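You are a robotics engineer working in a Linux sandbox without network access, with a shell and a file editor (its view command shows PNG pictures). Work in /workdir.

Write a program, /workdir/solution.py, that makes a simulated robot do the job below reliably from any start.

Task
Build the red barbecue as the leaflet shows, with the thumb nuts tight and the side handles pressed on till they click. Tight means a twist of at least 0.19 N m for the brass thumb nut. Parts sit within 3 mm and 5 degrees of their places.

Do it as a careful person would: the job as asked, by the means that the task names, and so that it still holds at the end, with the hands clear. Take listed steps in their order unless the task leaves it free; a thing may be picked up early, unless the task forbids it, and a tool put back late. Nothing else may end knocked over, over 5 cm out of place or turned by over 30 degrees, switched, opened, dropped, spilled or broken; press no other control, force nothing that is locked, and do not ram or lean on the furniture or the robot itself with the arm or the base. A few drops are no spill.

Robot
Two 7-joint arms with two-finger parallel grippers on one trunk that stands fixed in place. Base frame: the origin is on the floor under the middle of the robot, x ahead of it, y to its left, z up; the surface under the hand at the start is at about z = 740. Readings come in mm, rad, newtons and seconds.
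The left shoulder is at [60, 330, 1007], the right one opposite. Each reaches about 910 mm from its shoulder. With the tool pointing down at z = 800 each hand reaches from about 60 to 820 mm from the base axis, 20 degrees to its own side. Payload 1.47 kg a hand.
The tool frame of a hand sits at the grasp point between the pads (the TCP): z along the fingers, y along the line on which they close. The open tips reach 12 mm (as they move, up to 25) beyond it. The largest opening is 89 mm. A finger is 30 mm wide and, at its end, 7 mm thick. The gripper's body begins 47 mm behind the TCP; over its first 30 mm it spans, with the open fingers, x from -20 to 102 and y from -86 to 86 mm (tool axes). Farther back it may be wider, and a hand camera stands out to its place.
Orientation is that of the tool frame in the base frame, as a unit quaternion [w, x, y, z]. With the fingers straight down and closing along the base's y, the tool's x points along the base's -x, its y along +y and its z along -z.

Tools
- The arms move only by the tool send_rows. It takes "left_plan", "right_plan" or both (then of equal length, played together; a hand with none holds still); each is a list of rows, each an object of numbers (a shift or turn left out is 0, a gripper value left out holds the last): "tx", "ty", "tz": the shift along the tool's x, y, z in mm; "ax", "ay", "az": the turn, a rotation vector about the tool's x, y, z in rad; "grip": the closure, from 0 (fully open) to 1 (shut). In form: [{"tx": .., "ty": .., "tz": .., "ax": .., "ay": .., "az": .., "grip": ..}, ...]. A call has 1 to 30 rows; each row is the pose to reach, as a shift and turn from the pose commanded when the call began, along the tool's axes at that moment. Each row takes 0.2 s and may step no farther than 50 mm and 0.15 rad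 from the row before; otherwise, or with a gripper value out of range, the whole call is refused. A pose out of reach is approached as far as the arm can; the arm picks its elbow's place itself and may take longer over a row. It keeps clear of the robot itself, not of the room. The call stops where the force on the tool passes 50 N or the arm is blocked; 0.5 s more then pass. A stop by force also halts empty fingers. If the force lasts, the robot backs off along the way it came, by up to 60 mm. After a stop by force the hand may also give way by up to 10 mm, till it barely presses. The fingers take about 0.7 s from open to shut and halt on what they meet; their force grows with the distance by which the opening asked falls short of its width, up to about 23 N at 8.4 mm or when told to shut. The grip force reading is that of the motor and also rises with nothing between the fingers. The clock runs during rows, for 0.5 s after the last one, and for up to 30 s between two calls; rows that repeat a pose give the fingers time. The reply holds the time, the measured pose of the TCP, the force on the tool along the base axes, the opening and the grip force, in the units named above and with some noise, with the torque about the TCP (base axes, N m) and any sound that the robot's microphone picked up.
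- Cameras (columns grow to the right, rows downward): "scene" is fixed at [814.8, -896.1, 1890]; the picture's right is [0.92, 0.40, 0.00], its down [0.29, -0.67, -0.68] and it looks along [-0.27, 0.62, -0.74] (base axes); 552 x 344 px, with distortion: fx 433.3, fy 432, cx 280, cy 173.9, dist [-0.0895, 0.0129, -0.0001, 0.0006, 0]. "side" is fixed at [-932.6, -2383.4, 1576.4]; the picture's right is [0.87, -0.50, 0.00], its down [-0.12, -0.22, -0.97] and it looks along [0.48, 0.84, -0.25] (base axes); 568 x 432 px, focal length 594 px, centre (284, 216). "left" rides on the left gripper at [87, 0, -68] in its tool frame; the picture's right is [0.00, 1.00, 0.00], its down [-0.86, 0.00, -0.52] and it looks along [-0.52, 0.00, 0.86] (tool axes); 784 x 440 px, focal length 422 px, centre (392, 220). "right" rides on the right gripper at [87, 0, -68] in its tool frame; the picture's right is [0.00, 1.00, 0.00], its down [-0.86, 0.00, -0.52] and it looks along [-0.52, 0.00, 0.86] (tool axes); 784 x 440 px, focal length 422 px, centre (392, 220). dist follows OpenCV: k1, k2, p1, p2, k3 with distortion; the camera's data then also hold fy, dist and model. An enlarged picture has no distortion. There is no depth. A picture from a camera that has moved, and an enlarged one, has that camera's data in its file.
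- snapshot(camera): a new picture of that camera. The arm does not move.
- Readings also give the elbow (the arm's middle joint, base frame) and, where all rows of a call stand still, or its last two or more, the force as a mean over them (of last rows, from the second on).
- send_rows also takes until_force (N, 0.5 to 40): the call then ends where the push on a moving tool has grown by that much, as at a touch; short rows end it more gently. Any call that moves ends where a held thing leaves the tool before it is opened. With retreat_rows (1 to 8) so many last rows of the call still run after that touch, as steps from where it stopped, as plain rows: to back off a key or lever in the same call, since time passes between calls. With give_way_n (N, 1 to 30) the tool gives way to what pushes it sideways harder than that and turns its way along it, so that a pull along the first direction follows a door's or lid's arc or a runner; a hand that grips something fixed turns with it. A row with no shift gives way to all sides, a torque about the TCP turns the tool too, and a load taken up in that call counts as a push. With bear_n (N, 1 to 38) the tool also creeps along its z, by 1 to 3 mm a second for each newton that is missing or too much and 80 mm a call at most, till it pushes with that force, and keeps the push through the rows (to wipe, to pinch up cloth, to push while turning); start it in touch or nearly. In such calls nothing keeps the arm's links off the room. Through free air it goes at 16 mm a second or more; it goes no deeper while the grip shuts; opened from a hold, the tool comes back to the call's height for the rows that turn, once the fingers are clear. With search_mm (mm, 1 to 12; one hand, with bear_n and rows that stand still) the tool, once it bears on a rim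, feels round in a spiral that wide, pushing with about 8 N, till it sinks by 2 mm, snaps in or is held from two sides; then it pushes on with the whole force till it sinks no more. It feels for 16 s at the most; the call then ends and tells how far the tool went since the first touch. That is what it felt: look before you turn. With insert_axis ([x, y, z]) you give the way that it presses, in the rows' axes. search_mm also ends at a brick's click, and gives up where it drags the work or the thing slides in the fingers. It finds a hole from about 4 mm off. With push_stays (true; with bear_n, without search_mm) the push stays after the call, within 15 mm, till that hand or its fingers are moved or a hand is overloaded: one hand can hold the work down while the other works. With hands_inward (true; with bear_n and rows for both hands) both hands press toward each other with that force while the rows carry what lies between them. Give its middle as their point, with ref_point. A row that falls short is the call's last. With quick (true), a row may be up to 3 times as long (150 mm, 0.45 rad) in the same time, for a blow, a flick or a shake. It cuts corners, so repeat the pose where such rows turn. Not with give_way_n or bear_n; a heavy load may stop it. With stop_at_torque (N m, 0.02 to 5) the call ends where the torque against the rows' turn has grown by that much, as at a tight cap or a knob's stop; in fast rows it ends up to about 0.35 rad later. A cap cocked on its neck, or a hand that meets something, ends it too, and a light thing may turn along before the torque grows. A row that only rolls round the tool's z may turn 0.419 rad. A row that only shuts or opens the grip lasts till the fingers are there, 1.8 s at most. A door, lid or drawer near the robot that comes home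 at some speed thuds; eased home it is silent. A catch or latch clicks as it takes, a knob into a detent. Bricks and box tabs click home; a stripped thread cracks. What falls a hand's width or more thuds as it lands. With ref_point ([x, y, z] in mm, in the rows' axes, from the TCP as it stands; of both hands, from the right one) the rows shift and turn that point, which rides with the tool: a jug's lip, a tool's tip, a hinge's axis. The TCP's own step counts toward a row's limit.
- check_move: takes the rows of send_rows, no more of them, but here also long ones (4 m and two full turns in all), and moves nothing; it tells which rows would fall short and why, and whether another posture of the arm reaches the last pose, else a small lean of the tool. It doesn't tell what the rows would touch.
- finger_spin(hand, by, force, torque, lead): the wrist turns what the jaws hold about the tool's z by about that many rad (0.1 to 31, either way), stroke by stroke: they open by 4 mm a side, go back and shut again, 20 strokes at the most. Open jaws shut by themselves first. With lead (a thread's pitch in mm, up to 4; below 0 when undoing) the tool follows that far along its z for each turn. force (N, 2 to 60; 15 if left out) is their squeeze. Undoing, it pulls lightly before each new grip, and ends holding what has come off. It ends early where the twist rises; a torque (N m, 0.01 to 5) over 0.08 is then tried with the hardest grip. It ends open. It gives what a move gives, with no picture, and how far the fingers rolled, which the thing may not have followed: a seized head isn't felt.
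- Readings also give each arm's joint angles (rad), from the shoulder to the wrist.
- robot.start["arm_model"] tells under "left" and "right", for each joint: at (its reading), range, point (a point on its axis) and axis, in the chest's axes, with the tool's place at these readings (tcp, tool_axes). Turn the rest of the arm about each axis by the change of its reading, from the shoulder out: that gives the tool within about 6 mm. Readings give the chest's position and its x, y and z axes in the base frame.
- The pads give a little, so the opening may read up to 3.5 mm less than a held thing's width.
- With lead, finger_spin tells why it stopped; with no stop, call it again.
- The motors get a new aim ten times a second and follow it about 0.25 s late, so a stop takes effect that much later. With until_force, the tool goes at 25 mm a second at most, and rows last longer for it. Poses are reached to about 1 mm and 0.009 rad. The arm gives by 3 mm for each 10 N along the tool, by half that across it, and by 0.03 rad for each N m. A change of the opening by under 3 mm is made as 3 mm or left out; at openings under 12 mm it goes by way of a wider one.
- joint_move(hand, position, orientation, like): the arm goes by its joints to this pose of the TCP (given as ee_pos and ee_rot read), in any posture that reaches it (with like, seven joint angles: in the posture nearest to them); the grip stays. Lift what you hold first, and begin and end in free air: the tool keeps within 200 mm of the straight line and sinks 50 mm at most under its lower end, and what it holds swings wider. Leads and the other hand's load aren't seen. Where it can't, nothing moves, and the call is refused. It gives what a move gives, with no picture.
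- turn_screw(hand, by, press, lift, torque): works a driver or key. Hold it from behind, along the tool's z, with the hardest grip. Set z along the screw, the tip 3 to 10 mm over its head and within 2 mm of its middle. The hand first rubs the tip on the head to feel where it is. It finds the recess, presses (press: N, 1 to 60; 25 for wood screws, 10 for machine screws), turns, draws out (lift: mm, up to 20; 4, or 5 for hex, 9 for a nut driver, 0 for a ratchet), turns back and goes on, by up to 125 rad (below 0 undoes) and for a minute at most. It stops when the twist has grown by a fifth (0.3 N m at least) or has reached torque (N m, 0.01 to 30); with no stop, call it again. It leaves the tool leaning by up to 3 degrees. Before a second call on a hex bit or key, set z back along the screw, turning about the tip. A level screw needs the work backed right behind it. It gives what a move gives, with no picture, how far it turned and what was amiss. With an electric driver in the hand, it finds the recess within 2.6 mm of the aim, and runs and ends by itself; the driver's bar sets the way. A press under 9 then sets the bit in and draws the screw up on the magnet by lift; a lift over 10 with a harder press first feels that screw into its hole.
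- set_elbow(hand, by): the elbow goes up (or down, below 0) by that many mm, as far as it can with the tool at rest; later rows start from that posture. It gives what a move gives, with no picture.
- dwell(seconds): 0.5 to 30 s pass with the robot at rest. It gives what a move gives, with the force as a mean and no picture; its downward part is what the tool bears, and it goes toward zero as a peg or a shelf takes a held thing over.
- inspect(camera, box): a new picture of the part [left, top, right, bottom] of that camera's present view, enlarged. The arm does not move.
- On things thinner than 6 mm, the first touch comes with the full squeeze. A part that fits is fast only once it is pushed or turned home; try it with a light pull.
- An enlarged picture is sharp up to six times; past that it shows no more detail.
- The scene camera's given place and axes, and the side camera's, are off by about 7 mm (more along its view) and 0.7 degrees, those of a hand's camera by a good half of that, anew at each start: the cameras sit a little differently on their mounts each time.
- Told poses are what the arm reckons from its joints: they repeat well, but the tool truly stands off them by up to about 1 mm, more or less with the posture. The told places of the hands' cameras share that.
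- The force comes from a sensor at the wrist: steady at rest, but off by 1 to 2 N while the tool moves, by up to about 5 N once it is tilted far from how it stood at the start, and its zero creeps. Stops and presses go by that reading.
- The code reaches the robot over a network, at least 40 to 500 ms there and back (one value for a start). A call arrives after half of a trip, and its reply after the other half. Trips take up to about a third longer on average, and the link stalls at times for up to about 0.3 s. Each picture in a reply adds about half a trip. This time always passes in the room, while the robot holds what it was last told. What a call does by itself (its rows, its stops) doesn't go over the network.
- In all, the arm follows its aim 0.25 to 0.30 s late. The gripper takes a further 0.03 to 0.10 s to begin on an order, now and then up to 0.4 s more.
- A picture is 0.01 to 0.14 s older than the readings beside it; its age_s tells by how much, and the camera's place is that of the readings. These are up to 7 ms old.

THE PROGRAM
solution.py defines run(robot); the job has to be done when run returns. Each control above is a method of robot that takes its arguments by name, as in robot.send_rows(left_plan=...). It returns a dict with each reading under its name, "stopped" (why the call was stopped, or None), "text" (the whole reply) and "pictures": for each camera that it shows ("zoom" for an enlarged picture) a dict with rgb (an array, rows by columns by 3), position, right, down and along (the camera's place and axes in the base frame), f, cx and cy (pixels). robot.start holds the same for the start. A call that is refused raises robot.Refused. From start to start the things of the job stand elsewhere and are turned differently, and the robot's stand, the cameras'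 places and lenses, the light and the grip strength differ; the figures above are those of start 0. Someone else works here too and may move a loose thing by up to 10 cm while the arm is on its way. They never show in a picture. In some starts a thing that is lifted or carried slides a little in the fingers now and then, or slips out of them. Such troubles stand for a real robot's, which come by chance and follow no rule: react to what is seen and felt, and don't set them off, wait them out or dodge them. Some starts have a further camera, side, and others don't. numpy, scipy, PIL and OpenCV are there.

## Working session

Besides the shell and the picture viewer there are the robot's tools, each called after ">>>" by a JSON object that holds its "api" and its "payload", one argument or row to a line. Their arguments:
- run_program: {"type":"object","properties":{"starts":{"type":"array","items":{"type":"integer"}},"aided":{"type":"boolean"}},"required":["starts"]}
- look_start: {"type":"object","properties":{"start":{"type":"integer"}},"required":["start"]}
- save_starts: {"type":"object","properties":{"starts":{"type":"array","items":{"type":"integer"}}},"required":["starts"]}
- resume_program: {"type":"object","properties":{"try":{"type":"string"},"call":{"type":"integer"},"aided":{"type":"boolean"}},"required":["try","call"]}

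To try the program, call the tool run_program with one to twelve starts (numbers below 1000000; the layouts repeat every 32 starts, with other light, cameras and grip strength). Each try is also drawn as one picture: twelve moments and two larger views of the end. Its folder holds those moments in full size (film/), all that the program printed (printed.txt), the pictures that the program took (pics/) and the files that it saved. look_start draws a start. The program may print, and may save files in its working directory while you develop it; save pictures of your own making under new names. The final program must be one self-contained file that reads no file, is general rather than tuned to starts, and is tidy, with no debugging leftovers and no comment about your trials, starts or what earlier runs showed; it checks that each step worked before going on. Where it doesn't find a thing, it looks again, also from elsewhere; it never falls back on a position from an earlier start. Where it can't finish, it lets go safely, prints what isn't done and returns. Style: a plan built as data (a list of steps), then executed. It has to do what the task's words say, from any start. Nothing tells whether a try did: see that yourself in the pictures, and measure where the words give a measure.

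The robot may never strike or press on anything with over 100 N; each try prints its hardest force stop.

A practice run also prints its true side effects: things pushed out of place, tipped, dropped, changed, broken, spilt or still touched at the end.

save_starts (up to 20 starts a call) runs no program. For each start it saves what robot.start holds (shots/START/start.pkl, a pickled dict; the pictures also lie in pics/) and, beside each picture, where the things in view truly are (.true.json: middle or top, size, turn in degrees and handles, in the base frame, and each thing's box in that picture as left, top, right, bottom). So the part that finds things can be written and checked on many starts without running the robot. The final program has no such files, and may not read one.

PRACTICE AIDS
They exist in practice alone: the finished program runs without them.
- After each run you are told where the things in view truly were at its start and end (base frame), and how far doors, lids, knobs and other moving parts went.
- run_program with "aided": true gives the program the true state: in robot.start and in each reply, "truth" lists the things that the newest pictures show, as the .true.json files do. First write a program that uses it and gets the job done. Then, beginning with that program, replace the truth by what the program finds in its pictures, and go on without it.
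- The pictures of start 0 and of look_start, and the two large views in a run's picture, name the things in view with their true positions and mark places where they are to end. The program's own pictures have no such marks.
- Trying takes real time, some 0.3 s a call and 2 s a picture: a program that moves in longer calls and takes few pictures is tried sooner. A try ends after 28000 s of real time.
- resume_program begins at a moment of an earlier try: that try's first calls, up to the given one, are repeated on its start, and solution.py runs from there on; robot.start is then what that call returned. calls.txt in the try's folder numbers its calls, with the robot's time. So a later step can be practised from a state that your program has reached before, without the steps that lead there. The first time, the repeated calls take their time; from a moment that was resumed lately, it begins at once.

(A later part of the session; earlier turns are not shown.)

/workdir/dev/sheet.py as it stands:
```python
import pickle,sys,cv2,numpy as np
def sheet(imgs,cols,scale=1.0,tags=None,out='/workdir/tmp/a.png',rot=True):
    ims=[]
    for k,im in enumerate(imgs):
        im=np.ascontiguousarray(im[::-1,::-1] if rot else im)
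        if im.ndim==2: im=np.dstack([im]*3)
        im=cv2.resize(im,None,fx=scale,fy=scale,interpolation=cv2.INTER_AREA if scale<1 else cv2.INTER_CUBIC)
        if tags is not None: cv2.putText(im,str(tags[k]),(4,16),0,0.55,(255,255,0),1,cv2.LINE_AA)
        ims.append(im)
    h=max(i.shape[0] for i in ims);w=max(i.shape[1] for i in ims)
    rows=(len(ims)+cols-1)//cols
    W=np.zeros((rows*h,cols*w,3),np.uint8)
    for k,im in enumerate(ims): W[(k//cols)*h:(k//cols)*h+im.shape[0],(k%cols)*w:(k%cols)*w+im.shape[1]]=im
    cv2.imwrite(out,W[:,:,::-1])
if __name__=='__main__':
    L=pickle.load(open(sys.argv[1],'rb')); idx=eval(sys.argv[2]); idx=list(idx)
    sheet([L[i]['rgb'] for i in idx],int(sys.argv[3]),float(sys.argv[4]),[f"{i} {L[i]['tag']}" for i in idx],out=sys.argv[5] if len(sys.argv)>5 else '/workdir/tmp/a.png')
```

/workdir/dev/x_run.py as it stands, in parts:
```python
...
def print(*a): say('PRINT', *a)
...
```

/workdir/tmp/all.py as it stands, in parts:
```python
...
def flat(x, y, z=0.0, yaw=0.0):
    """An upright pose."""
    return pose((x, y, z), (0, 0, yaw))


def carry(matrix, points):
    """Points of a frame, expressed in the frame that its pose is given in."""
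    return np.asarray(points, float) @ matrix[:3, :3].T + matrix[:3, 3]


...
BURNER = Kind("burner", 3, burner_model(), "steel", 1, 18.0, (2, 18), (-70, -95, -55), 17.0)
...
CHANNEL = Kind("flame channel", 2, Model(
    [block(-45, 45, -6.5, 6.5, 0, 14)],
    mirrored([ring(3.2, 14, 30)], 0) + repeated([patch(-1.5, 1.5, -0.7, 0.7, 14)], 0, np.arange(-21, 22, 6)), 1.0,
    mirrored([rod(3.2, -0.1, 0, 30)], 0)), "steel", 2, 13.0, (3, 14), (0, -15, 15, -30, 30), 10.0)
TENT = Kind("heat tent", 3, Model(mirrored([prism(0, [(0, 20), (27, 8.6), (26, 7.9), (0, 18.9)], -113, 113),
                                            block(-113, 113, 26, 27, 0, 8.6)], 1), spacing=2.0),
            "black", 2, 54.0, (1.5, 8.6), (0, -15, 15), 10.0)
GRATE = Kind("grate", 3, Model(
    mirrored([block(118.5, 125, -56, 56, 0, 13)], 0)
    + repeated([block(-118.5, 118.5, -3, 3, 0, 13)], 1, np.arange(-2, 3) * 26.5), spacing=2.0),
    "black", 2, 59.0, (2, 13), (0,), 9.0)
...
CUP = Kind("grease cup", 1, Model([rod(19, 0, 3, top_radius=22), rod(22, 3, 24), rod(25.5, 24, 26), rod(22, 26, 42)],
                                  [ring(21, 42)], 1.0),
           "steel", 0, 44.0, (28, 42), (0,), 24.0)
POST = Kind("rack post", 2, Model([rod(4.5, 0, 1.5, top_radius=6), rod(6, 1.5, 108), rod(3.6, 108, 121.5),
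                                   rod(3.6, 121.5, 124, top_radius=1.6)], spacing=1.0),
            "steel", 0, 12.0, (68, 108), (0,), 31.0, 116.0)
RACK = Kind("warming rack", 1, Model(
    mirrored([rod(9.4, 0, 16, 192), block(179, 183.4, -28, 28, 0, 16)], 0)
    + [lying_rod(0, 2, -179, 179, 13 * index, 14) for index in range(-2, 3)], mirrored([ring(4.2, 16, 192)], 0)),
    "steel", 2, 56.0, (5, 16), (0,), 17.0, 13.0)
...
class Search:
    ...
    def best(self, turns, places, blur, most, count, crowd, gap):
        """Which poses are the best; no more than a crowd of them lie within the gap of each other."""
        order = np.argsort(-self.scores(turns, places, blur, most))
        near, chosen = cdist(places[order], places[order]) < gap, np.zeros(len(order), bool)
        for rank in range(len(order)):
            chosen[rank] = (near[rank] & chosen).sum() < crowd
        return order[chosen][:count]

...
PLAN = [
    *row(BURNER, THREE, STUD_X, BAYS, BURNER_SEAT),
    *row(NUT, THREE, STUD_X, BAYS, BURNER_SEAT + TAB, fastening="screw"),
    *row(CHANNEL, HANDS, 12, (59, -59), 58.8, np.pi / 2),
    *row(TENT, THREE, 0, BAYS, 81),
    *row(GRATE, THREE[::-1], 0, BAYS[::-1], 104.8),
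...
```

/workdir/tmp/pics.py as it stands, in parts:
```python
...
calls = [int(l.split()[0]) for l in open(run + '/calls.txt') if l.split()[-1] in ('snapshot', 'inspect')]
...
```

>>> {"api": "run_program", "payload": {
  "starts": [318,319,320,321,322,323,324,325,326,327]
}}

```text
start 318: the program ran to its end; ended at 2011 s after 806 calls; force stops 0; side effects: none; picture: runs/048_start318/film.png
truly, at the start (base frame, mm): red firebox middle [559.0, 92.0, 796.0], turned -92.0 degrees; short burner tube middle [366.0, -222.0, 749.0], turned -96.0 degrees; short heat tent middle [568.0, -304.0, 750.0], turned -3.0 degrees; narrow iron grate middle [400.0, 414.0, 746.0], turned -90.0 degrees; short burner tube middle [390.0, -276.0, 749.0], turned -90.0 degrees; short heat tent middle [669.0, -295.0, 750.0], turned -177.0 degrees; narrow iron grate middle [423.0, 552.0, 746.0], turned -86.0 degrees; short burner tube middle [357.0, -329.0, 749.0], turned -94.0 degrees; short heat tent middle [847.0, -380.0, 750.0], turned 115.0 degrees; narrow iron grate middle [629.0, 469.0, 746.0], turned 0.0 degrees; flame channel middle [334.0, 309.0, 747.0], turned -14.0 degrees; rack post middle [481.0, -414.0, 806.0], turned -92.0 degrees; flame channel middle [329.0, -164.0, 747.0], turned 0.0 degrees; rack post middle [480.0, -464.0, 806.0], turned -92.0 degrees; warming rack middle [336.0, 67.0, 748.0], turned -89.0 degrees; grease cup middle [885.0, -192.0, 761.0], turned 140.0 degrees
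truly, at the end (base frame, mm): red firebox middle [559.0, 92.0, 796.0], turned -92.0 degrees; short burner tube middle [575.0, 219.0, 804.0], turned -92.0 degrees; short heat tent middle [575.0, 100.0, 830.0], turned -92.0 degrees; narrow iron grate middle [571.0, -17.0, 851.0], turned -92.0 degrees; short burner tube middle [567.0, -18.0, 804.0], turned -92.0 degrees; short heat tent middle [578.0, 219.0, 830.0], turned 88.0 degrees; narrow iron grate middle [575.0, 100.0, 851.0], turned -92.0 degrees; short burner tube middle [571.0, 101.0, 804.0], turned -92.0 degrees; short heat tent middle [571.0, -18.0, 830.0], turned 88.0 degrees; narrow iron grate middle [579.0, 219.0, 851.0], turned -92.0 degrees; flame channel middle [589.0, 159.0, 805.0], turned 88.0 degrees; rack post middle [692.0, 289.0, 876.0], turned -32.0 degrees; flame channel middle [585.0, 41.0, 805.0], turned 88.0 degrees; rack post middle [680.0, -95.0, 876.0], turned -32.0 degrees; warming rack middle [686.0, 97.0, 931.0], turned 88.0 degrees; grease cup middle [466.0, -108.0, 807.0], turned -131.0 degrees
Trouble with the right burner: the fingers didn't close on the burner.
The barbecue is built.

start 319: the program ran to its end; ended at 2327 s after 911 calls; force stops 0; side effects: none; picture: runs/048_start319/film.png
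truly, at the start (base frame, mm): red firebox middle [523.0, 81.0, 796.0], turned -83.0 degrees; short burner tube middle [305.0, -210.0, 749.0], turned -94.0 degrees; short heat tent middle [527.0, -333.0, 750.0], turned -2.0 degrees; narrow iron grate middle [380.0, 402.0, 746.0], turned -90.0 degrees; short burner tube middle [361.0, -288.0, 749.0], turned -92.0 degrees; short heat tent middle [609.0, -456.0, 750.0], turned 179.0 degrees; narrow iron grate middle [329.0, 570.0, 746.0], turned -95.0 degrees; short burner tube middle [351.0, -337.0, 749.0], turned -90.0 degrees; short heat tent middle [692.0, -333.0, 750.0], turned -4.0 degrees; narrow iron grate middle [598.0, 476.0, 746.0], turned 5.0 degrees; flame channel middle [316.0, 111.0, 747.0], turned -90.0 degrees; rack post middle [422.0, -402.0, 806.0], turned -90.0 degrees; flame channel middle [272.0, -161.0, 747.0], turned -2.0 degrees; rack post middle [423.0, -452.0, 806.0], turned -90.0 degrees; warming rack middle [238.0, 86.0, 748.0], turned -91.0 degrees; grease cup middle [777.0, -402.0, 761.0], turned -4.0 degrees
truly, at the end (base frame, mm): red firebox middle [523.0, 81.0, 796.0], turned -83.0 degrees; short burner tube middle [520.0, 209.0, 804.0], turned -84.0 degrees; short heat tent middle [524.0, 209.0, 830.0], turned 96.0 degrees; narrow iron grate middle [551.0, -25.0, 851.0], turned -84.0 degrees; short burner tube middle [533.0, 91.0, 804.0], turned -84.0 degrees; short heat tent middle [551.0, -26.0, 830.0], turned -84.0 degrees; narrow iron grate middle [538.0, 92.0, 851.0], turned -84.0 degrees; short burner tube middle [547.0, -25.0, 804.0], turned -83.0 degrees; short heat tent middle [537.0, 91.0, 830.0], turned -83.0 degrees; narrow iron grate middle [523.0, 209.0, 851.0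], turned -84.0 degrees; flame channel middle [556.0, 34.0, 805.0], turned -84.0 degrees; rack post middle [626.0, 295.0, 876.0], turned -39.0 degrees; flame channel middle [542.0, 151.0, 805.0], turned -83.0 degrees; rack post middle [670.0, -86.0, 876.0], turned 39.0 degrees; warming rack middle [648.0, 105.0, 931.0], turned -83.0 degrees; grease cup middle [460.0, -130.0, 807.0], turned 92.0 degrees
Trouble with the right rack post: the rack post doesn't go into its seat.
Trouble with the right rack post: no rack post is to be seen.
The barbecue is built.

start 320: the program ran to its end; ended at 2495 s after 925 calls; force stops 0; side effects: none; picture: runs/048_start320/film.png
truly, at the start (base frame, mm): red firebox middle [494.0, 204.0, 796.0], turned -90.0 degrees; short burner tube middle [327.0, -67.0, 749.0], turned -91.0 degrees; short heat tent middle [527.0, -207.0, 750.0], turned 0.0 degrees; narrow iron grate middle [358.0, 558.0, 746.0], turned -86.0 degrees; short burner tube middle [329.0, -120.0, 749.0], turned -92.0 degrees; short heat tent middle [618.0, -199.0, 750.0], turned 0.0 degrees; narrow iron grate middle [338.0, 717.0, 746.0], turned -86.0 degrees; short burner tube middle [361.0, -190.0, 749.0], turned 88.0 degrees; short heat tent middle [704.0, -196.0, 750.0], turned -6.0 degrees; narrow iron grate middle [610.0, 660.0, 746.0], turned -3.0 degrees; flame channel middle [278.0, 450.0, 747.0], turned 16.0 degrees; rack post middle [451.0, -258.0, 806.0], turned -91.0 degrees; flame channel middle [285.0, -16.0, 747.0], turned 0.0 degrees; rack post middle [450.0, -308.0, 806.0], turned -91.0 degrees; warming rack middle [293.0, 214.0, 748.0], turned -92.0 degrees; grease cup middle [849.0, -149.0, 761.0], turned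 -1.0 degrees
truly, at the end (base frame, mm): red firebox middle [494.0, 204.0, 796.0], turned -90.0 degrees; short burner tube middle [506.0, 331.0, 804.0], turned -90.0 degrees; short heat tent middle [511.0, 331.0, 830.0], turned 90.0 degrees; narrow iron grate middle [508.0, 94.0, 851.0], turned -90.0 degrees; short burner tube middle [506.0, 213.0, 804.0], turned -90.0 degrees; short heat tent middle [509.0, 213.0, 830.0], turned -90.0 degrees; narrow iron grate middle [510.0, 330.0, 851.0], turned -90.0 degrees; short burner tube middle [505.0, 95.0, 804.0], turned -91.0 degrees; short heat tent middle [509.0, 95.0, 830.0], turned -91.0 degrees; narrow iron grate middle [510.0, 213.0, 851.0], turned 90.0 degrees; flame channel middle [522.0, 271.0, 805.0], turned -90.0 degrees; rack post middle [622.0, 404.0, 876.0], turned -29.0 degrees; flame channel middle [520.0, 153.0, 805.0], turned 90.0 degrees; rack post middle [620.0, 20.0, 876.0], turned -46.0 degrees; warming rack middle [621.0, 212.0, 931.0], turned 90.0 degrees; grease cup middle [406.0, 2.0, 807.0], turned 74.0 degrees
Trouble with the left burner: the burner doesn't come up.
Trouble with the right flame channel: the flame channel isn't where it should be.
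Trouble with the right flame channel: the left arm was stopped on its way: stopped in row 5 (left hand): the held thing left the tool; the commanded pose is now the measured one.
Trouble with the middle grate: the left arm was stopped on its way: stopped in row 5 (left hand): the held thing left the tool; the commanded pose is now the measured one.
Trouble with the warming rack: the left arm was stopped on its way: stopped in row 4 (left hand): the held thing left the tool; the commanded pose is now the measured one.
The barbecue is built.

start 321: the program ran to its end; ended at 2206 s after 879 calls; force stops 0; side effects: none; picture: runs/048_start321/film.png
truly, at the start (base frame, mm): red firebox middle [591.0, -23.0, 796.0], turned -87.0 degrees; short burner tube middle [368.0, -307.0, 749.0], turned -81.0 degrees; short heat tent middle [588.0, -492.0, 750.0], turned -3.0 degrees; narrow iron grate middle [386.0, 309.0, 746.0], turned -94.0 degrees; short burner tube middle [379.0, -375.0, 749.0], turned -85.0 degrees; short heat tent middle [681.0, -478.0, 750.0], turned -3.0 degrees; narrow iron grate middle [424.0, 467.0, 746.0], turned -90.0 degrees; short burner tube middle [365.0, -451.0, 749.0], turned -82.0 degrees; short heat tent middle [844.0, -482.0, 750.0], turned -47.0 degrees; narrow iron grate middle [635.0, 363.0, 746.0], turned -4.0 degrees; flame channel middle [339.0, 200.0, 747.0], turned 2.0 degrees; rack post middle [494.0, -523.0, 806.0], turned -88.0 degrees; flame channel middle [393.0, -104.0, 747.0], turned -110.0 degrees; rack post middle [496.0, -573.0, 806.0], turned -88.0 degrees; warming rack middle [302.0, -40.0, 748.0], turned -90.0 degrees; grease cup middle [754.0, -315.0, 761.0], turned 99.0 degrees
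truly, at the end (base frame, mm): red firebox middle [592.0, -22.0, 796.0], turned -87.0 degrees; short burner tube middle [596.0, 105.0, 804.0], turned -87.0 degrees; short heat tent middle [606.0, -12.0, 830.0], turned 93.0 degrees; narrow iron grate middle [612.0, -131.0, 851.0], turned 93.0 degrees; short burner tube middle [602.0, -12.0, 804.0], turned -87.0 degrees; short heat tent middle [600.0, 105.0, 830.0], turned 93.0 degrees; narrow iron grate middle [606.0, -13.0, 851.0], turned -87.0 degrees; short burner tube middle [609.0, -131.0, 804.0], turned -87.0 degrees; short heat tent middle [612.0, -131.0, 830.0], turned -87.0 degrees; narrow iron grate middle [600.0, 104.0, 851.0], turned -87.0 degrees; flame channel middle [615.0, 47.0, 805.0], turned 93.0 degrees; rack post middle [708.0, 185.0, 876.0], turned 96.0 degrees; flame channel middle [621.0, -71.0, 805.0], turned 93.0 degrees; rack post middle [727.0, -199.0, 876.0], turned -31.0 degrees; warming rack middle [717.0, -7.0, 932.0], turned 93.0 degrees; grease cup middle [515.0, -229.0, 807.0], turned -169.0 degrees
Trouble with the warming rack: the warming rack doesn't go into its seat.
The barbecue is built.

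start 322: the program ran to its end; ended at 2038 s after 730 calls; force stops 0; side effects: none; picture: runs/048_start322/film.png
truly, at the start (base frame, mm): red firebox middle [502.0, 134.0, 796.0], turned -93.0 degrees; short burner tube middle [510.0, -145.0, 749.0], turned 87.0 degrees; short heat tent middle [537.0, -311.0, 750.0], turned 3.0 degrees; narrow iron grate middle [359.0, 466.0, 746.0], turned -89.0 degrees; short burner tube middle [377.0, -216.0, 749.0], turned -79.0 degrees; short heat tent middle [671.0, -309.0, 750.0], turned -180.0 degrees; narrow iron grate middle [343.0, 632.0, 746.0], turned -91.0 degrees; short burner tube middle [340.0, -286.0, 749.0], turned -89.0 degrees; short heat tent middle [870.0, -280.0, 750.0], turned 11.0 degrees; narrow iron grate middle [590.0, 560.0, 746.0], turned -4.0 degrees; flame channel middle [277.0, 359.0, 747.0], turned -5.0 degrees; rack post middle [450.0, -346.0, 806.0], turned -91.0 degrees; flame channel middle [229.0, -140.0, 747.0], turned 123.0 degrees; rack post middle [449.0, -396.0, 806.0], turned -91.0 degrees; warming rack middle [274.0, 129.0, 748.0], turned -92.0 degrees; grease cup middle [692.0, -154.0, 761.0], turned -93.0 degrees
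truly, at the end (base frame, mm): red firebox middle [501.0, 134.0, 796.0], turned -93.0 degrees; short burner tube middle [505.0, 24.0, 804.0], turned -93.0 degrees; short heat tent middle [517.0, 142.0, 830.0], turned 87.0 degrees; narrow iron grate middle [511.0, 23.0, 851.0], turned -93.0 degrees; short burner tube middle [520.0, 260.0, 804.0], turned -93.0 degrees; short heat tent middle [523.0, 259.0, 830.0], turned 87.0 degrees; narrow iron grate middle [516.0, 142.0, 851.0], turned 87.0 degrees; short burner tube middle [512.0, 142.0, 804.0], turned -93.0 degrees; short heat tent middle [510.0, 24.0, 830.0], turned 87.0 degrees; narrow iron grate middle [524.0, 259.0, 851.0], turned -93.0 degrees; flame channel middle [526.0, 82.0, 805.0], turned 87.0 degrees; rack post middle [638.0, 328.0, 876.0], turned -33.0 degrees; flame channel middle [532.0, 200.0, 805.0], turned 87.0 degrees; rack post middle [618.0, -55.0, 876.0], turned -63.0 degrees; warming rack middle [628.0, 136.0, 932.0], turned -93.0 degrees; grease cup middle [404.0, -64.0, 807.0], turned -5.0 degrees
The barbecue is built.

start 323: the program ran to its end; ended at 1985 s after 738 calls; force stops 1, the hardest at 50 N; side effects: none; picture: runs/048_start323/film.png
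truly, at the start (base frame, mm): red firebox middle [551.0, 83.0, 796.0], turned -88.0 degrees; short burner tube middle [409.0, -212.0, 749.0], turned -92.0 degrees; short heat tent middle [579.0, -361.0, 750.0], turned 1.0 degrees; narrow iron grate middle [396.0, 410.0, 746.0], turned -94.0 degrees; short burner tube middle [397.0, -268.0, 749.0], turned -87.0 degrees; short heat tent middle [655.0, -329.0, 750.0], turned 178.0 degrees; narrow iron grate middle [397.0, 583.0, 746.0], turned -93.0 degrees; short burner tube middle [426.0, -325.0, 749.0], turned -86.0 degrees; short heat tent middle [826.0, -396.0, 750.0], turned -84.0 degrees; narrow iron grate middle [599.0, 516.0, 746.0], turned 1.0 degrees; flame channel middle [300.0, 315.0, 747.0], turned 7.0 degrees; rack post middle [500.0, -398.0, 806.0], turned -88.0 degrees; flame channel middle [313.0, -167.0, 747.0], turned -1.0 degrees; rack post middle [502.0, -448.0, 806.0], turned -88.0 degrees; warming rack middle [289.0, 76.0, 748.0], turned -89.0 degrees; grease cup middle [764.0, -188.0, 761.0], turned 50.0 degrees
truly, at the end (base frame, mm): red firebox middle [551.0, 83.0, 796.0], turned -88.0 degrees; short burner tube middle [557.0, 209.0, 804.0], turned -88.0 degrees; short heat tent middle [570.0, -26.0, 830.0], turned 92.0 degrees; narrow iron grate middle [569.0, -25.0, 851.0], turned -88.0 degrees; short burner tube middle [565.0, -26.0, 804.0], turned -88.0 degrees; short heat tent middle [561.0, 210.0, 830.0], turned -88.0 degrees; narrow iron grate middle [560.0, 210.0, 851.0], turned -88.0 degrees; short burner tube middle [562.0, 92.0, 804.0], turned -88.0 degrees; short heat tent middle [566.0, 93.0, 830.0], turned -88.0 degrees; narrow iron grate middle [565.0, 93.0, 851.0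], turned -88.0 degrees; flame channel middle [575.0, 152.0, 805.0], turned 92.0 degrees; rack post middle [670.0, 288.0, 876.0], turned 107.0 degrees; flame channel middle [580.0, 34.0, 805.0], turned 92.0 degrees; rack post middle [684.0, -95.0, 876.0], turned -72.0 degrees; warming rack middle [677.0, 97.0, 931.0], turned 92.0 degrees; grease cup middle [471.0, -123.0, 807.0], turned -82.0 degrees
Trouble with the right side handle: the left hand was stopped: stopped in row 3 (left hand): the force on the tool passed its limit at 50 N (the readings are from after the stop); the commanded pose is now the measured one.
The barbecue is built.

start 324: the program ran to its end; ended at 2188 s after 870 calls; force stops 0; side effects: none; picture: runs/048_start324/film.png
truly, at the start (base frame, mm): red firebox middle [554.0, 65.0, 796.0], turned -90.0 degrees; short burner tube middle [419.0, -212.0, 749.0], turned -95.0 degrees; short heat tent middle [579.0, -345.0, 750.0], turned -1.0 degrees; narrow iron grate middle [428.0, 378.0, 746.0], turned -90.0 degrees; short burner tube middle [391.0, -266.0, 749.0], turned -92.0 degrees; short heat tent middle [689.0, -369.0, 750.0], turned 12.0 degrees; narrow iron grate middle [397.0, 530.0, 746.0], turned -80.0 degrees; short burner tube middle [410.0, -326.0, 749.0], turned -98.0 degrees; short heat tent middle [863.0, -361.0, 750.0], turned -175.0 degrees; narrow iron grate middle [644.0, 470.0, 746.0], turned 3.0 degrees; flame channel middle [373.0, 201.0, 747.0], turned -90.0 degrees; rack post middle [491.0, -404.0, 806.0], turned -87.0 degrees; flame channel middle [279.0, -168.0, 747.0], turned 86.0 degrees; rack post middle [494.0, -454.0, 806.0], turned -87.0 degrees; warming rack middle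 [310.0, 104.0, 748.0], turned -89.0 degrees; grease cup middle [760.0, -189.0, 761.0], turned -85.0 degrees
truly, at the end (base frame, mm): red firebox middle [554.0, 65.0, 796.0], turned -90.0 degrees; short burner tube middle [566.0, 191.0, 804.0], turned -90.0 degrees; short heat tent middle [570.0, 193.0, 830.0], turned 90.0 degrees; narrow iron grate middle [569.0, -44.0, 851.0], turned -90.0 degrees; short burner tube middle [565.0, -44.0, 804.0], turned -90.0 degrees; short heat tent middle [569.0, 74.0, 830.0], turned 90.0 degrees; narrow iron grate middle [569.0, 192.0, 851.0], turned -90.0 degrees; short burner tube middle [566.0, 74.0, 804.0], turned -90.0 degrees; short heat tent middle [569.0, -44.0, 830.0], turned -90.0 degrees; narrow iron grate middle [569.0, 74.0, 851.0], turned -90.0 degrees; flame channel middle [581.0, 14.0, 805.0], turned 90.0 degrees; rack post middle [681.0, 266.0, 876.0], turned 102.0 degrees; flame channel middle [582.0, 133.0, 805.0], turned 90.0 degrees; rack post middle [681.0, -118.0, 876.0], turned -75.0 degrees; warming rack middle [681.0, 74.0, 931.0], turned -90.0 degrees; grease cup middle [468.0, -138.0, 807.0], turned -36.0 degrees
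Trouble with the middle thumb nut: the thumb nut isn't where it should be.
Trouble with the right flame channel: the left arm has no clear way to [358. 276. 812.].
Trouble with the grease cup: the grease cup doesn't come up.
The barbecue is built.

start 325: the program ran to its end; ended at 1884 s after 734 calls; force stops 0; side effects: none; picture: runs/048_start325/film.png
truly, at the start (base frame, mm): red firebox middle [516.0, 12.0, 796.0], turned -93.0 degrees; short burner tube middle [343.0, -263.0, 749.0], turned -89.0 degrees; short heat tent middle [526.0, -437.0, 750.0], turned -173.0 degrees; narrow iron grate middle [370.0, 350.0, 746.0], turned -94.0 degrees; short burner tube middle [358.0, -321.0, 749.0], turned -88.0 degrees; short heat tent middle [616.0, -397.0, 750.0], turned -1.0 degrees; narrow iron grate middle [352.0, 534.0, 746.0], turned -97.0 degrees; short burner tube middle [364.0, -399.0, 749.0], turned -89.0 degrees; short heat tent middle [795.0, -383.0, 750.0], turned 58.0 degrees; narrow iron grate middle [579.0, 419.0, 746.0], turned 0.0 degrees; flame channel middle [281.0, 261.0, 747.0], turned -3.0 degrees; rack post middle [439.0, -457.0, 806.0], turned -90.0 degrees; flame channel middle [277.0, -215.0, 747.0], turned 1.0 degrees; rack post middle [439.0, -507.0, 806.0], turned -90.0 degrees; warming rack middle [293.0, 26.0, 748.0], turned -84.0 degrees; grease cup middle [724.0, -224.0, 761.0], turned -178.0 degrees
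truly, at the end (base frame, mm): red firebox middle [516.0, 12.0, 796.0], turned -93.0 degrees; short burner tube middle [522.0, -98.0, 804.0], turned -93.0 degrees; short heat tent middle [532.0, 20.0, 830.0], turned -93.0 degrees; narrow iron grate middle [526.0, -98.0, 851.0], turned -93.0 degrees; short burner tube middle [527.0, 20.0, 804.0], turned -93.0 degrees; short heat tent middle [526.0, -98.0, 830.0], turned 88.0 degrees; narrow iron grate middle [532.0, 20.0, 851.0], turned -93.0 degrees; short burner tube middle [534.0, 138.0, 804.0], turned -93.0 degrees; short heat tent middle [537.0, 139.0, 830.0], turned 87.0 degrees; narrow iron grate middle [538.0, 139.0, 851.0], turned -93.0 degrees; flame channel middle [546.0, 78.0, 805.0], turned 87.0 degrees; rack post middle [652.0, 207.0, 876.0], turned 102.0 degrees; flame channel middle [541.0, -38.0, 805.0], turned -93.0 degrees; rack post middle [635.0, -176.0, 876.0], turned -47.0 degrees; warming rack middle [643.0, 15.0, 932.0], turned 87.0 degrees; grease cup middle [420.0, -186.0, 807.0], turned -31.0 degrees
Trouble with the left burner: the fingers met something on their way round the burner.
The barbecue is built.

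start 326: the program ran to its end; ended at 1966 s after 855 calls; force stops 0; side effects: none; picture: runs/048_start326/film.png
truly, at the start (base frame, mm): red firebox middle [554.0, 75.0, 796.0], turned -91.0 degrees; short burner tube middle [328.0, -214.0, 749.0], turned -88.0 degrees; short heat tent middle [540.0, -390.0, 750.0], turned -1.0 degrees; narrow iron grate middle [337.0, 403.0, 746.0], turned -89.0 degrees; short burner tube middle [321.0, -271.0, 749.0], turned -86.0 degrees; short heat tent middle [615.0, -361.0, 750.0], turned 0.0 degrees; narrow iron grate middle [380.0, 538.0, 746.0], turned -90.0 degrees; short burner tube middle [333.0, -328.0, 749.0], turned -90.0 degrees; short heat tent middle [809.0, -413.0, 750.0], turned 140.0 degrees; narrow iron grate middle [592.0, 473.0, 746.0], turned 7.0 degrees; flame channel middle [291.0, 314.0, 747.0], turned -6.0 degrees; rack post middle [448.0, -396.0, 806.0], turned -87.0 degrees; flame channel middle [280.0, -164.0, 747.0], turned -5.0 degrees; rack post middle [451.0, -446.0, 806.0], turned -87.0 degrees; warming rack middle [282.0, 76.0, 748.0], turned -95.0 degrees; grease cup middle [749.0, -167.0, 761.0], turned -73.0 degrees
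truly, at the end (base frame, mm): red firebox middle [554.0, 75.0, 796.0], turned -91.0 degrees; short burner tube middle [567.0, 202.0, 804.0], turned -90.0 degrees; short heat tent middle [568.0, 83.0, 830.0], turned -91.0 degrees; narrow iron grate middle [568.0, -35.0, 851.0], turned -91.0 degrees; short burner tube middle [566.0, 83.0, 804.0], turned -91.0 degrees; short heat tent middle [570.0, 201.0, 830.0], turned -91.0 degrees; narrow iron grate middle [569.0, 83.0, 851.0], turned -91.0 degrees; short burner tube middle [563.0, -35.0, 804.0], turned -91.0 degrees; short heat tent middle [568.0, -35.0, 830.0], turned 89.0 degrees; narrow iron grate middle [571.0, 202.0, 851.0], turned -91.0 degrees; flame channel middle [582.0, 142.0, 805.0], turned -90.0 degrees; rack post middle [683.0, 274.0, 876.0], turned -29.0 degrees; flame channel middle [581.0, 25.0, 805.0], turned 89.0 degrees; rack post middle [679.0, -110.0, 876.0], turned -92.0 degrees; warming rack middle [681.0, 82.0, 931.0], turned 89.0 degrees; grease cup middle [465.0, -127.0, 807.0], turned -148.0 degrees
Trouble with the right burner: the burner doesn't come up.
Trouble with the middle heat tent: the heat tent doesn't come up.
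Trouble with the right heat tent: the right arm was stopped on its way: stopped (right hand): the held thing left the tool; the commanded pose is now the measured one.
The barbecue is built.

start 327: the program ran to its end; ended at 2042 s after 727 calls; force stops 0; side effects: none; picture: runs/048_start327/film.png
truly, at the start (base frame, mm): red firebox middle [553.0, 84.0, 796.0], turned -89.0 degrees; short burner tube middle [361.0, -229.0, 749.0], turned -91.0 degrees; short heat tent middle [527.0, -365.0, 750.0], turned 0.0 degrees; narrow iron grate middle [378.0, 399.0, 746.0], turned -95.0 degrees; short burner tube middle [346.0, -281.0, 749.0], turned -90.0 degrees; short heat tent middle [631.0, -497.0, 750.0], turned 0.0 degrees; narrow iron grate middle [353.0, 579.0, 746.0], turned -86.0 degrees; short burner tube middle [328.0, -331.0, 749.0], turned -89.0 degrees; short heat tent middle [808.0, -302.0, 750.0], turned 173.0 degrees; narrow iron grate middle [586.0, 492.0, 746.0], turned 0.0 degrees; flame channel middle [221.0, 336.0, 747.0], turned 87.0 degrees; rack post middle [433.0, -408.0, 806.0], turned -90.0 degrees; flame channel middle [311.0, -163.0, 747.0], turned 5.0 degrees; rack post middle [433.0, -458.0, 806.0], turned -90.0 degrees; warming rack middle [300.0, 76.0, 748.0], turned -86.0 degrees; grease cup middle [677.0, -270.0, 761.0], turned 145.0 degrees
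truly, at the end (base frame, mm): red firebox middle [554.0, 84.0, 796.0], turned -89.0 degrees; short burner tube middle [563.0, 211.0, 804.0], turned -89.0 degrees; short heat tent middle [567.0, 212.0, 830.0], turned -89.0 degrees; narrow iron grate middle [569.0, -26.0, 851.0], turned -90.0 degrees; short burner tube middle [565.0, 93.0, 804.0], turned -89.0 degrees; short heat tent middle [569.0, 93.0, 830.0], turned 91.0 degrees; narrow iron grate middle [568.0, 93.0, 851.0], turned -90.0 degrees; short burner tube middle [566.0, -25.0, 804.0], turned -90.0 degrees; short heat tent middle [570.0, -25.0, 830.0], turned 91.0 degrees; narrow iron grate middle [566.0, 212.0, 851.0], turned -89.0 degrees; flame channel middle [581.0, 33.0, 805.0], turned -89.0 degrees; rack post middle [678.0, 286.0, 876.0], turned -30.0 degrees; flame channel middle [580.0, 152.0, 805.0], turned -89.0 degrees; rack post middle [682.0, -98.0, 876.0], turned -29.0 degrees; warming rack middle [680.0, 94.0, 932.0], turned 91.0 degrees; grease cup middle [469.0, -120.0, 807.0], turned -125.0 degrees
Trouble with the right flame channel: the flame channel isn't where it should be.
The barbecue is built.
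```

```bash
cd /workdir && cat tmp/ends.py; python3 tmp/ends.py 048; ls runs/048_start323 runs/048_start323/film; grep -n -i "force\|stop" runs/048_start323/calls.txt | head; head -5 runs/048_start323/calls.txt
```

```text
"""ends.py RUNPREFIX: the two large end views of each try, as one mosaic"""
import sys, glob, cv2, numpy as np
ds = sorted(glob.glob(f'/workdir/runs/{sys.argv[1]}*'))[slice(*map(int, sys.argv[2:4]))] if len(sys.argv) > 2 else sorted(glob.glob(f'/workdir/runs/{sys.argv[1]}*'))
ims = []
for d in ds:
    f = sorted(glob.glob(d + '/film/*.png'))[-1]; im = cv2.imread(f); h, w = im.shape[:2]
    im = cv2.resize(im[int(h*.05):int(h*.75), int(w*.35):int(w*.85)], (480, 420), interpolation=cv2.INTER_CUBIC)
    cv2.putText(im, d.split('start')[-1], (5, 20), 0, 0.7, (0, 255, 255), 2); ims.append(im)
while len(ims) % 4: ims.append(0 * ims[0])
cv2.imwrite('/workdir/tmp/a.png', np.vstack([np.hstack(ims[i:i+4]) for i in range(0, len(ims), 4)]))
runs/048_start323:
calls.txt
film
film.png
pics
printed.txt
solution.py

runs/048_start323/film:
00_0s.png
01_50s.png
02_108s.png
03_196s.png
04_304s.png
05_489s.png
06_679s.png
07_888s.png
08_1105s.png
09_1366s.png
10_1684s.png
11_1985s.png
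1 1.6 s send_rows
2 5.2 s joint_move
3 8.9 s joint_move
4 10.9 s joint_move
5 11.2 s snapshot
```

View /workdir/tmp/a.png

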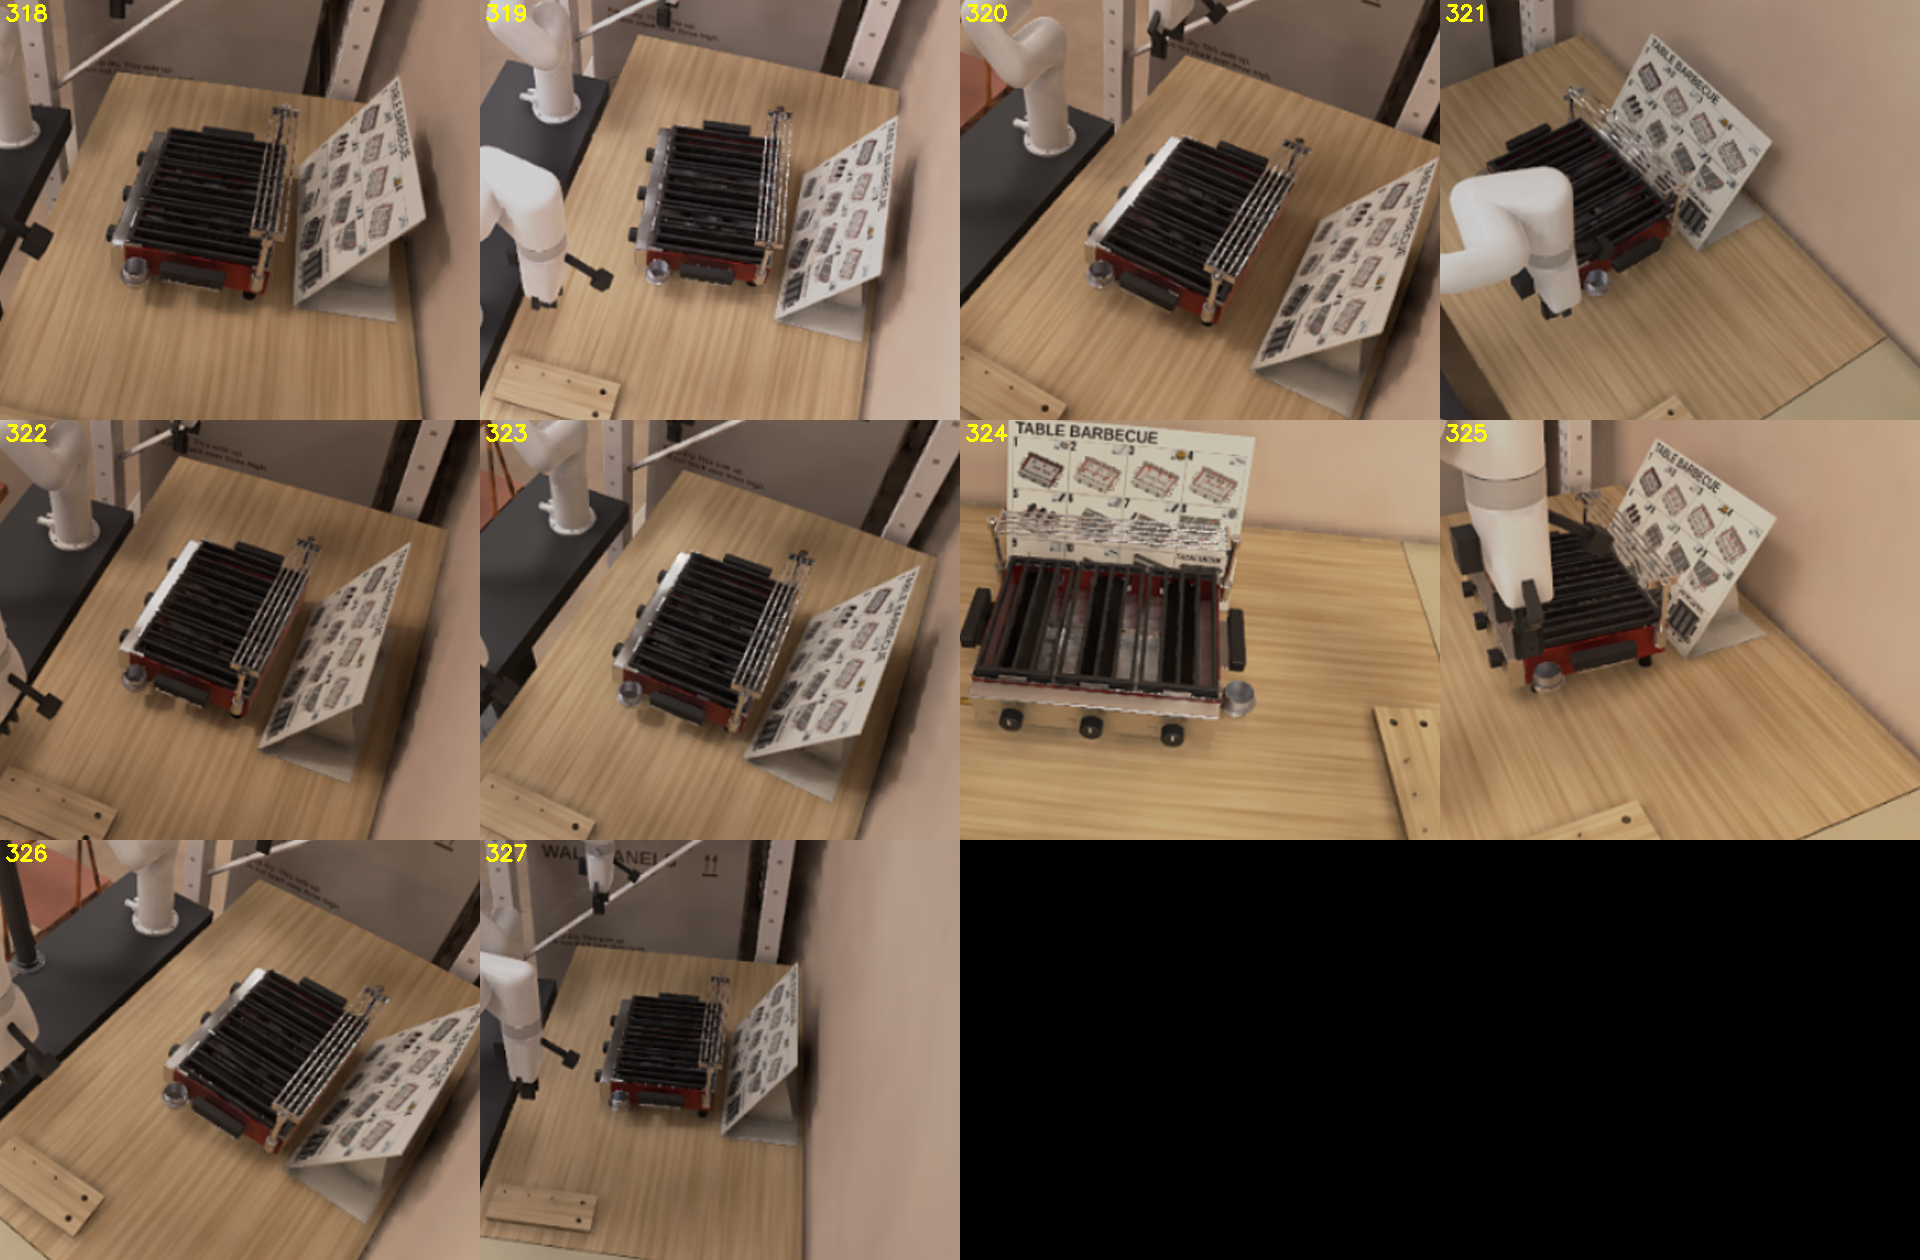

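```bash
cd /workdir && cat > tmp/m48.py <<'EOF'
exec(open('/workdir/dev/lib.py').read())
# firebox, then burner tent grate x3, channel post channel post rack cup (x y z yaw)
D = {
318: "559 92 796 -92;575 219 804 -92;575 100 830 -92;571 -17 851 -92;567 -18 804 -92;578 219 830 88;575 100 851 -92;571 101 804 -92;571 -18 830 88;579 219 851 -92;589 159 805 88;692 289 876 0;585 41 805 88;680 -95 876 0;686 97 931 88;466 -108 807 0",
319: "523 81 796 -83;520 209 804 -84;524 209 830 96;551 -25 851 -84;533 91 804 -84;551 -26 830 -84;538 92 851 -84;547 -25 804 -83;537 91 830 -83;523 209 851 -84;556 34 805 -84;626 295 876 0;542 151 805 -83;670 -86 876 0;648 105 931 -83;460 -130 807 0",
320: "494 204 796 -90;506 331 804 -90;511 331 830 90;508 94 851 -90;506 213 804 -90;509 213 830 -90;510 330 851 -90;505 95 804 -91;509 95 830 -91;510 213 851 90;522 271 805 -90;622 404 876 0;520 153 805 90;620 20 876 0;621 212 931 90;406 2 807 0",
321: "592 -22 796 -87;596 105 804 -87;606 -12 830 93;612 -131 851 93;602 -12 804 -87;600 105 830 93;606 -13 851 -87;609 -131 804 -87;612 -131 830 -87;600 104 851 -87;615 47 805 93;708 185 876 0;621 -71 805 93;727 -199 876 0;717 -7 932 93;515 -229 807 0",
322: "501 134 796 -93;505 24 804 -93;517 142 830 87;511 23 851 -93;520 260 804 -93;523 259 830 87;516 142 851 87;512 142 804 -93;510 24 830 87;524 259 851 -93;526 82 805 87;638 328 876 0;532 200 805 87;618 -55 876 0;628 136 932 -93;404 -64 807 0",
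323: "551 83 796 -88;557 209 804 -88;570 -26 830 92;569 -25 851 -88;565 -26 804 -88;561 210 830 -88;560 210 851 -88;562 92 804 -88;566 93 830 -88;565 93 851 -88;575 152 805 92;670 288 876 0;580 34 805 92;684 -95 876 0;677 97 931 92;471 -123 807 0",
324: "554 65 796 -90;566 191 804 -90;570 193 830 90;569 -44 851 -90;565 -44 804 -90;569 74 830 90;569 192 851 -90;566 74 804 -90;569 -44 830 -90;569 74 851 -90;581 14 805 90;681 266 876 0;582 133 805 90;681 -118 876 0;681 74 931 -90;468 -138 807 0",
325: "516 12 796 -93;522 -98 804 -93;532 20 830 -93;526 -98 851 -93;527 20 804 -93;526 -98 830 88;532 20 851 -93;534 138 804 -93;537 139 830 87;538 139 851 -93;546 78 805 87;652 207 876 0;541 -38 805 -93;635 -176 876 0;643 15 932 87;420 -186 807 0",
326: "554 75 796 -91;567 202 804 -90;568 83 830 -91;568 -35 851 -91;566 83 804 -91;570 201 830 -91;569 83 851 -91;563 -35 804 -91;568 -35 830 89;571 202 851 -91;582 142 805 -90;683 274 876 0;581 25 805 89;679 -110 876 0;681 82 931 89;465 -127 807 0",
327: "554 84 796 -89;563 211 804 -89;567 212 830 -89;569 -26 851 -90;565 93 804 -89;569 93 830 91;568 93 851 -90;566 -25 804 -90;570 -25 830 91;566 212 851 -89;581 33 805 -89;678 286 876 0;580 152 805 -89;682 -98 876 0;680 94 932 91;469 -120 807 0"}
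kinds = [BURNER, TENT, GRATE] * 3 + [CHANNEL, POST, CHANNEL, POST, RACK, CUP]
for s, t in D.items():
    A = np.array([[float(v) for v in r.split()] for r in t.split(';')]); best = None
    for dy in np.linspace(-.5, .5, 21):
        F = flat(*A[0, :2], 740, np.radians(A[0, 3] + 90 + dy)) @ flat(15, 8.5); e = []; used = set()
        for k, a in zip(kinds, A[1:]):
            d, st = min(((np.linalg.norm(carry(F @ st.seat, k.model.middle) - a[:3]), i) for i, st in enumerate(PLAN) if st.kind is k)); e.append(d); used.add(st)
        if best is None or np.square(e).sum() < np.square(best).sum(): best = np.array(e)
    ang = max(abs((a[3] - A[0, 3] + 90) % 180 - 90) for k, a in zip(kinds, A[1:]) if k.turns)
    print(s, 'seats', len(used), 'max %.1f mm (%s)' % (best.max(), kinds[best.argmax()].name), 'turn', ang, best.round(1))
EOF
python3 tmp/m48.py; python3 - <<'EOF'
L=[l.split() for l in open('/workdir/runs/048_start323/calls.txt')]
print(len(L)); 
import itertools
print(' '.join(f"{l[0]}:{l[1]}:{l[-1][:4]}" for l in L[520:660]))
EOF
cat tmp/pics.py
```

```text
318 seats 15 max 1.7 mm (burner) turn 0.0 [1.7 1.2 1.  1.6 1.4 0.8 1.7 1.1 1.6 1.3 1.1 1.  1.1 0.4 1.3]
319 seats 15 max 2.1 mm (burner) turn 1.0 [1.7 1.4 1.1 1.7 1.1 1.4 2.1 1.  0.7 0.9 1.  0.8 1.2 0.9 1.6]
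320 seats 15 max 1.7 mm (burner) turn 1.0 [1.7 1.7 0.6 1.5 1.2 0.6 1.6 1.3 1.2 1.  1.1 1.1 1.  0.3 1.4]
321 seats 15 max 2.3 mm (burner) turn 0.0 [2.2 1.4 0.7 2.3 1.2 0.7 1.6 1.2 1.3 1.  1.3 1.  1.5 1.7 1.3]
322 seats 15 max 2.7 mm (burner) turn 0.0 [2.7 1.2 1.2 1.4 1.2 0.6 2.1 1.  1.4 1.1 1.2 0.9 1.4 1.1 1.4]
323 seats 15 max 2.6 mm (burner) turn 0.0 [2.1 1.  1.4 2.6 1.  1.3 1.6 1.4 1.2 1.1 1.1 0.9 1.4 0.9 1.4]
324 seats 15 max 2.1 mm (heat tent) turn 0.0 [1.5 2.1 0.6 1.8 1.1 0.6 1.5 1.1 0.6 0.9 1.1 1.4 1.1 0.5 1.5]
325 seats 15 max 2.0 mm (burner) turn 1.0 [1.8 1.2 0.3 2.  1.  0.7 1.4 1.7 1.9 0.8 1.1 1.9 1.5 1.1 1.7]
326 seats 15 max 2.4 mm (burner) turn 1.0 [1.6 1.5 0.5 1.5 1.1 0.5 2.4 1.1 0.9 0.9 1.  1.3 1.  0.1 1.2]
327 seats 15 max 2.2 mm (burner) turn 1.0 [2.2 1.8 1.4 1.8 1.1 1.  2.  1.1 2.1 1.3 1.2 0.9 1.5 1.3 1.2]
738
521:1534.7:snap 522:1535.2:insp 523:1538.6:send 524:1541.5:send 525:1541.9:snap 526:1542.4:insp 527:1546.6:join 528:1548.5:join 529:1548.8:insp 530:1550.3:send 531:1552.4:join 532:1552.8:snap 533:1554.5:send 534:1556.8:send 535:1558.8:send 536:1561.0:send 537:1563.1:send 538:1566.0:join 539:1567.3:send 540:1567.7:snap 541:1568.2:insp 542:1571.6:send 543:1573.5:send 544:1577.5:send 545:1577.9:snap 546:1578.4:insp 547:1580.5:send 548:1583.3:send 549:1583.7:snap 550:1584.2:insp 551:1589.1:join 552:1594.4:join 553:1594.7:insp 554:1597.2:send 555:1600.2:join 556:1600.6:snap 557:1602.0:send 558:1604.3:send 559:1605.6:send 560:1607.7:send 561:1610.2:join 562:1610.5:snap 563:1611.1:insp 564:1612.8:send 565:1615.5:send 566:1619.9:send 567:1620.4:snap 568:1620.9:insp 569:1623.7:send 570:1625.4:send 571:1628.7:send 572:1629.1:snap 573:1629.6:insp 574:1633.5:send 575:1635.8:join 576:1636.1:snap 577:1639.0:send 578:1641.8:send 579:1646.3:send 580:1648.4:send 581:1653.5:join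 582:1653.9:insp 583:1655.5:send 584:1658.5:join 585:1659.8:send 586:1660.1:snap 587:1661.6:send 588:1663.9:send 589:1665.3:send 590:1667.2:send 591:1669.7:send 592:1673.2:join 593:1674.6:send 594:1675.0:snap 595:1675.5:insp 596:1677.3:send 597:1680.0:send 598:1684.5:send 599:1684.8:snap 600:1685.3:insp 601:1688.0:send 602:1690.1:send 603:1692.2:send 604:1693.5:send 605:1694.8:send 606:1698.5:send 607:1700.0:send 608:1702.2:join 609:1702.6:snap 610:1706.1:join 611:1708.8:join 612:1709.2:snap 613:1712.5:join 614:1712.8:snap 615:1715.7:join 616:1716.0:snap 617:1718.7:join 618:1719.1:snap 619:1722.1:join 620:1722.4:insp 621:1725.7:join 622:1726.0:insp 623:1729.8:join 624:1733.5:join 625:1733.8:insp 626:1739.4:send 627:1741.5:join 628:1742.7:send 629:1743.1:snap 630:1746.3:send 631:1748.9:send 632:1751.0:send 633:1753.3:send 634:1753.6:snap 635:1760.0:join 636:1760.4:insp 637:1762.0:send 638:1766.2:join 639:1767.6:send 640:1768.0:snap 641:1769.5:send 642:1771.9:send 643:1773.8:send 644:1776.0:send 645:1777.8:send 646:1782.8:join 647:1784.0:send 648:1784.4:snap 649:1785.0:insp 650:1786.7:send 651:1790.2:send 652:1796.8:send 653:1797.1:snap 654:1797.7:insp 655:1799.7:send 656:1802.8:send 657:1803.1:snap 658:1803.6:insp 659:1815.2:join 660:1816.5:send
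"""pics.py RUN n n n ... [w= c= g=]: raw pictures of a (clean) run by call number, as a mosaic"""
import sys, glob, os, cv2, json, numpy as np
run = glob.glob(f'/workdir/runs/{sys.argv[1]}*')[0]
calls = [int(l.split()[0]) for l in open(run + '/calls.txt') if l.split()[-1] in ('snapshot', 'inspect')]
files = sorted((f for f in glob.glob(run + '/pics/*.png') if not os.path.basename(f).startswith('000')), key=lambda f: int(os.path.basename(f).split('_')[0]))
FILE = dict(zip(calls, files))
if __name__ == '__main__':
    ns = [a for a in sys.argv[2:] if '=' not in a]; opt = dict(a.split('=') for a in sys.argv[2:] if '=' in a)
    w = int(opt.get('w', 640)); cols = int(opt.get('c', 2)); ims = []
    for n in ns:
        f = FILE[int(n)]
        im = cv2.imread(f); im = cv2.resize(cv2.rotate(im, cv2.ROTATE_180), (w, w * 440 // 784), interpolation=cv2.INTER_AREA)
        im = np.uint8(255 * (im / 255.) ** float(opt.get('g', 0.7)))
        cv2.putText(im, n + ' ' + f.split('_')[-1][:-4], (5, 20), 0, 0.6, (0, 255, 255), 2); ims.append(im); print(n, json.load(open(f[:-3] + 'json'))['position'])
    while len(ims) % cols: ims.append(0 * ims[0])
    cv2.imwrite('/workdir/tmp/a.png', np.vstack([np.hstack(ims[i:i+cols]) for i in range(0, len(ims), cols)]))
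    print(len(calls), len(files))
```

```bash
cd /workdir && python3 tmp/pics.py 048_start323 594 595 599 600 609 620 622 634 c=2 w=784
```

```text
594 [658.9, -114.0, 976.6]
595 [571.4, -492.7, 1147.2]
599 [660.6, -113.4, 922.8]
600 [571.4, -492.6, 1147.2]
609 [565.0, 131.9, 1210.0]
620 [573.2, -117.3, 1139.8]
622 [573.4, -359.7, 1022.4]
634 [646.0, -76.7, 969.7]
197 197
```

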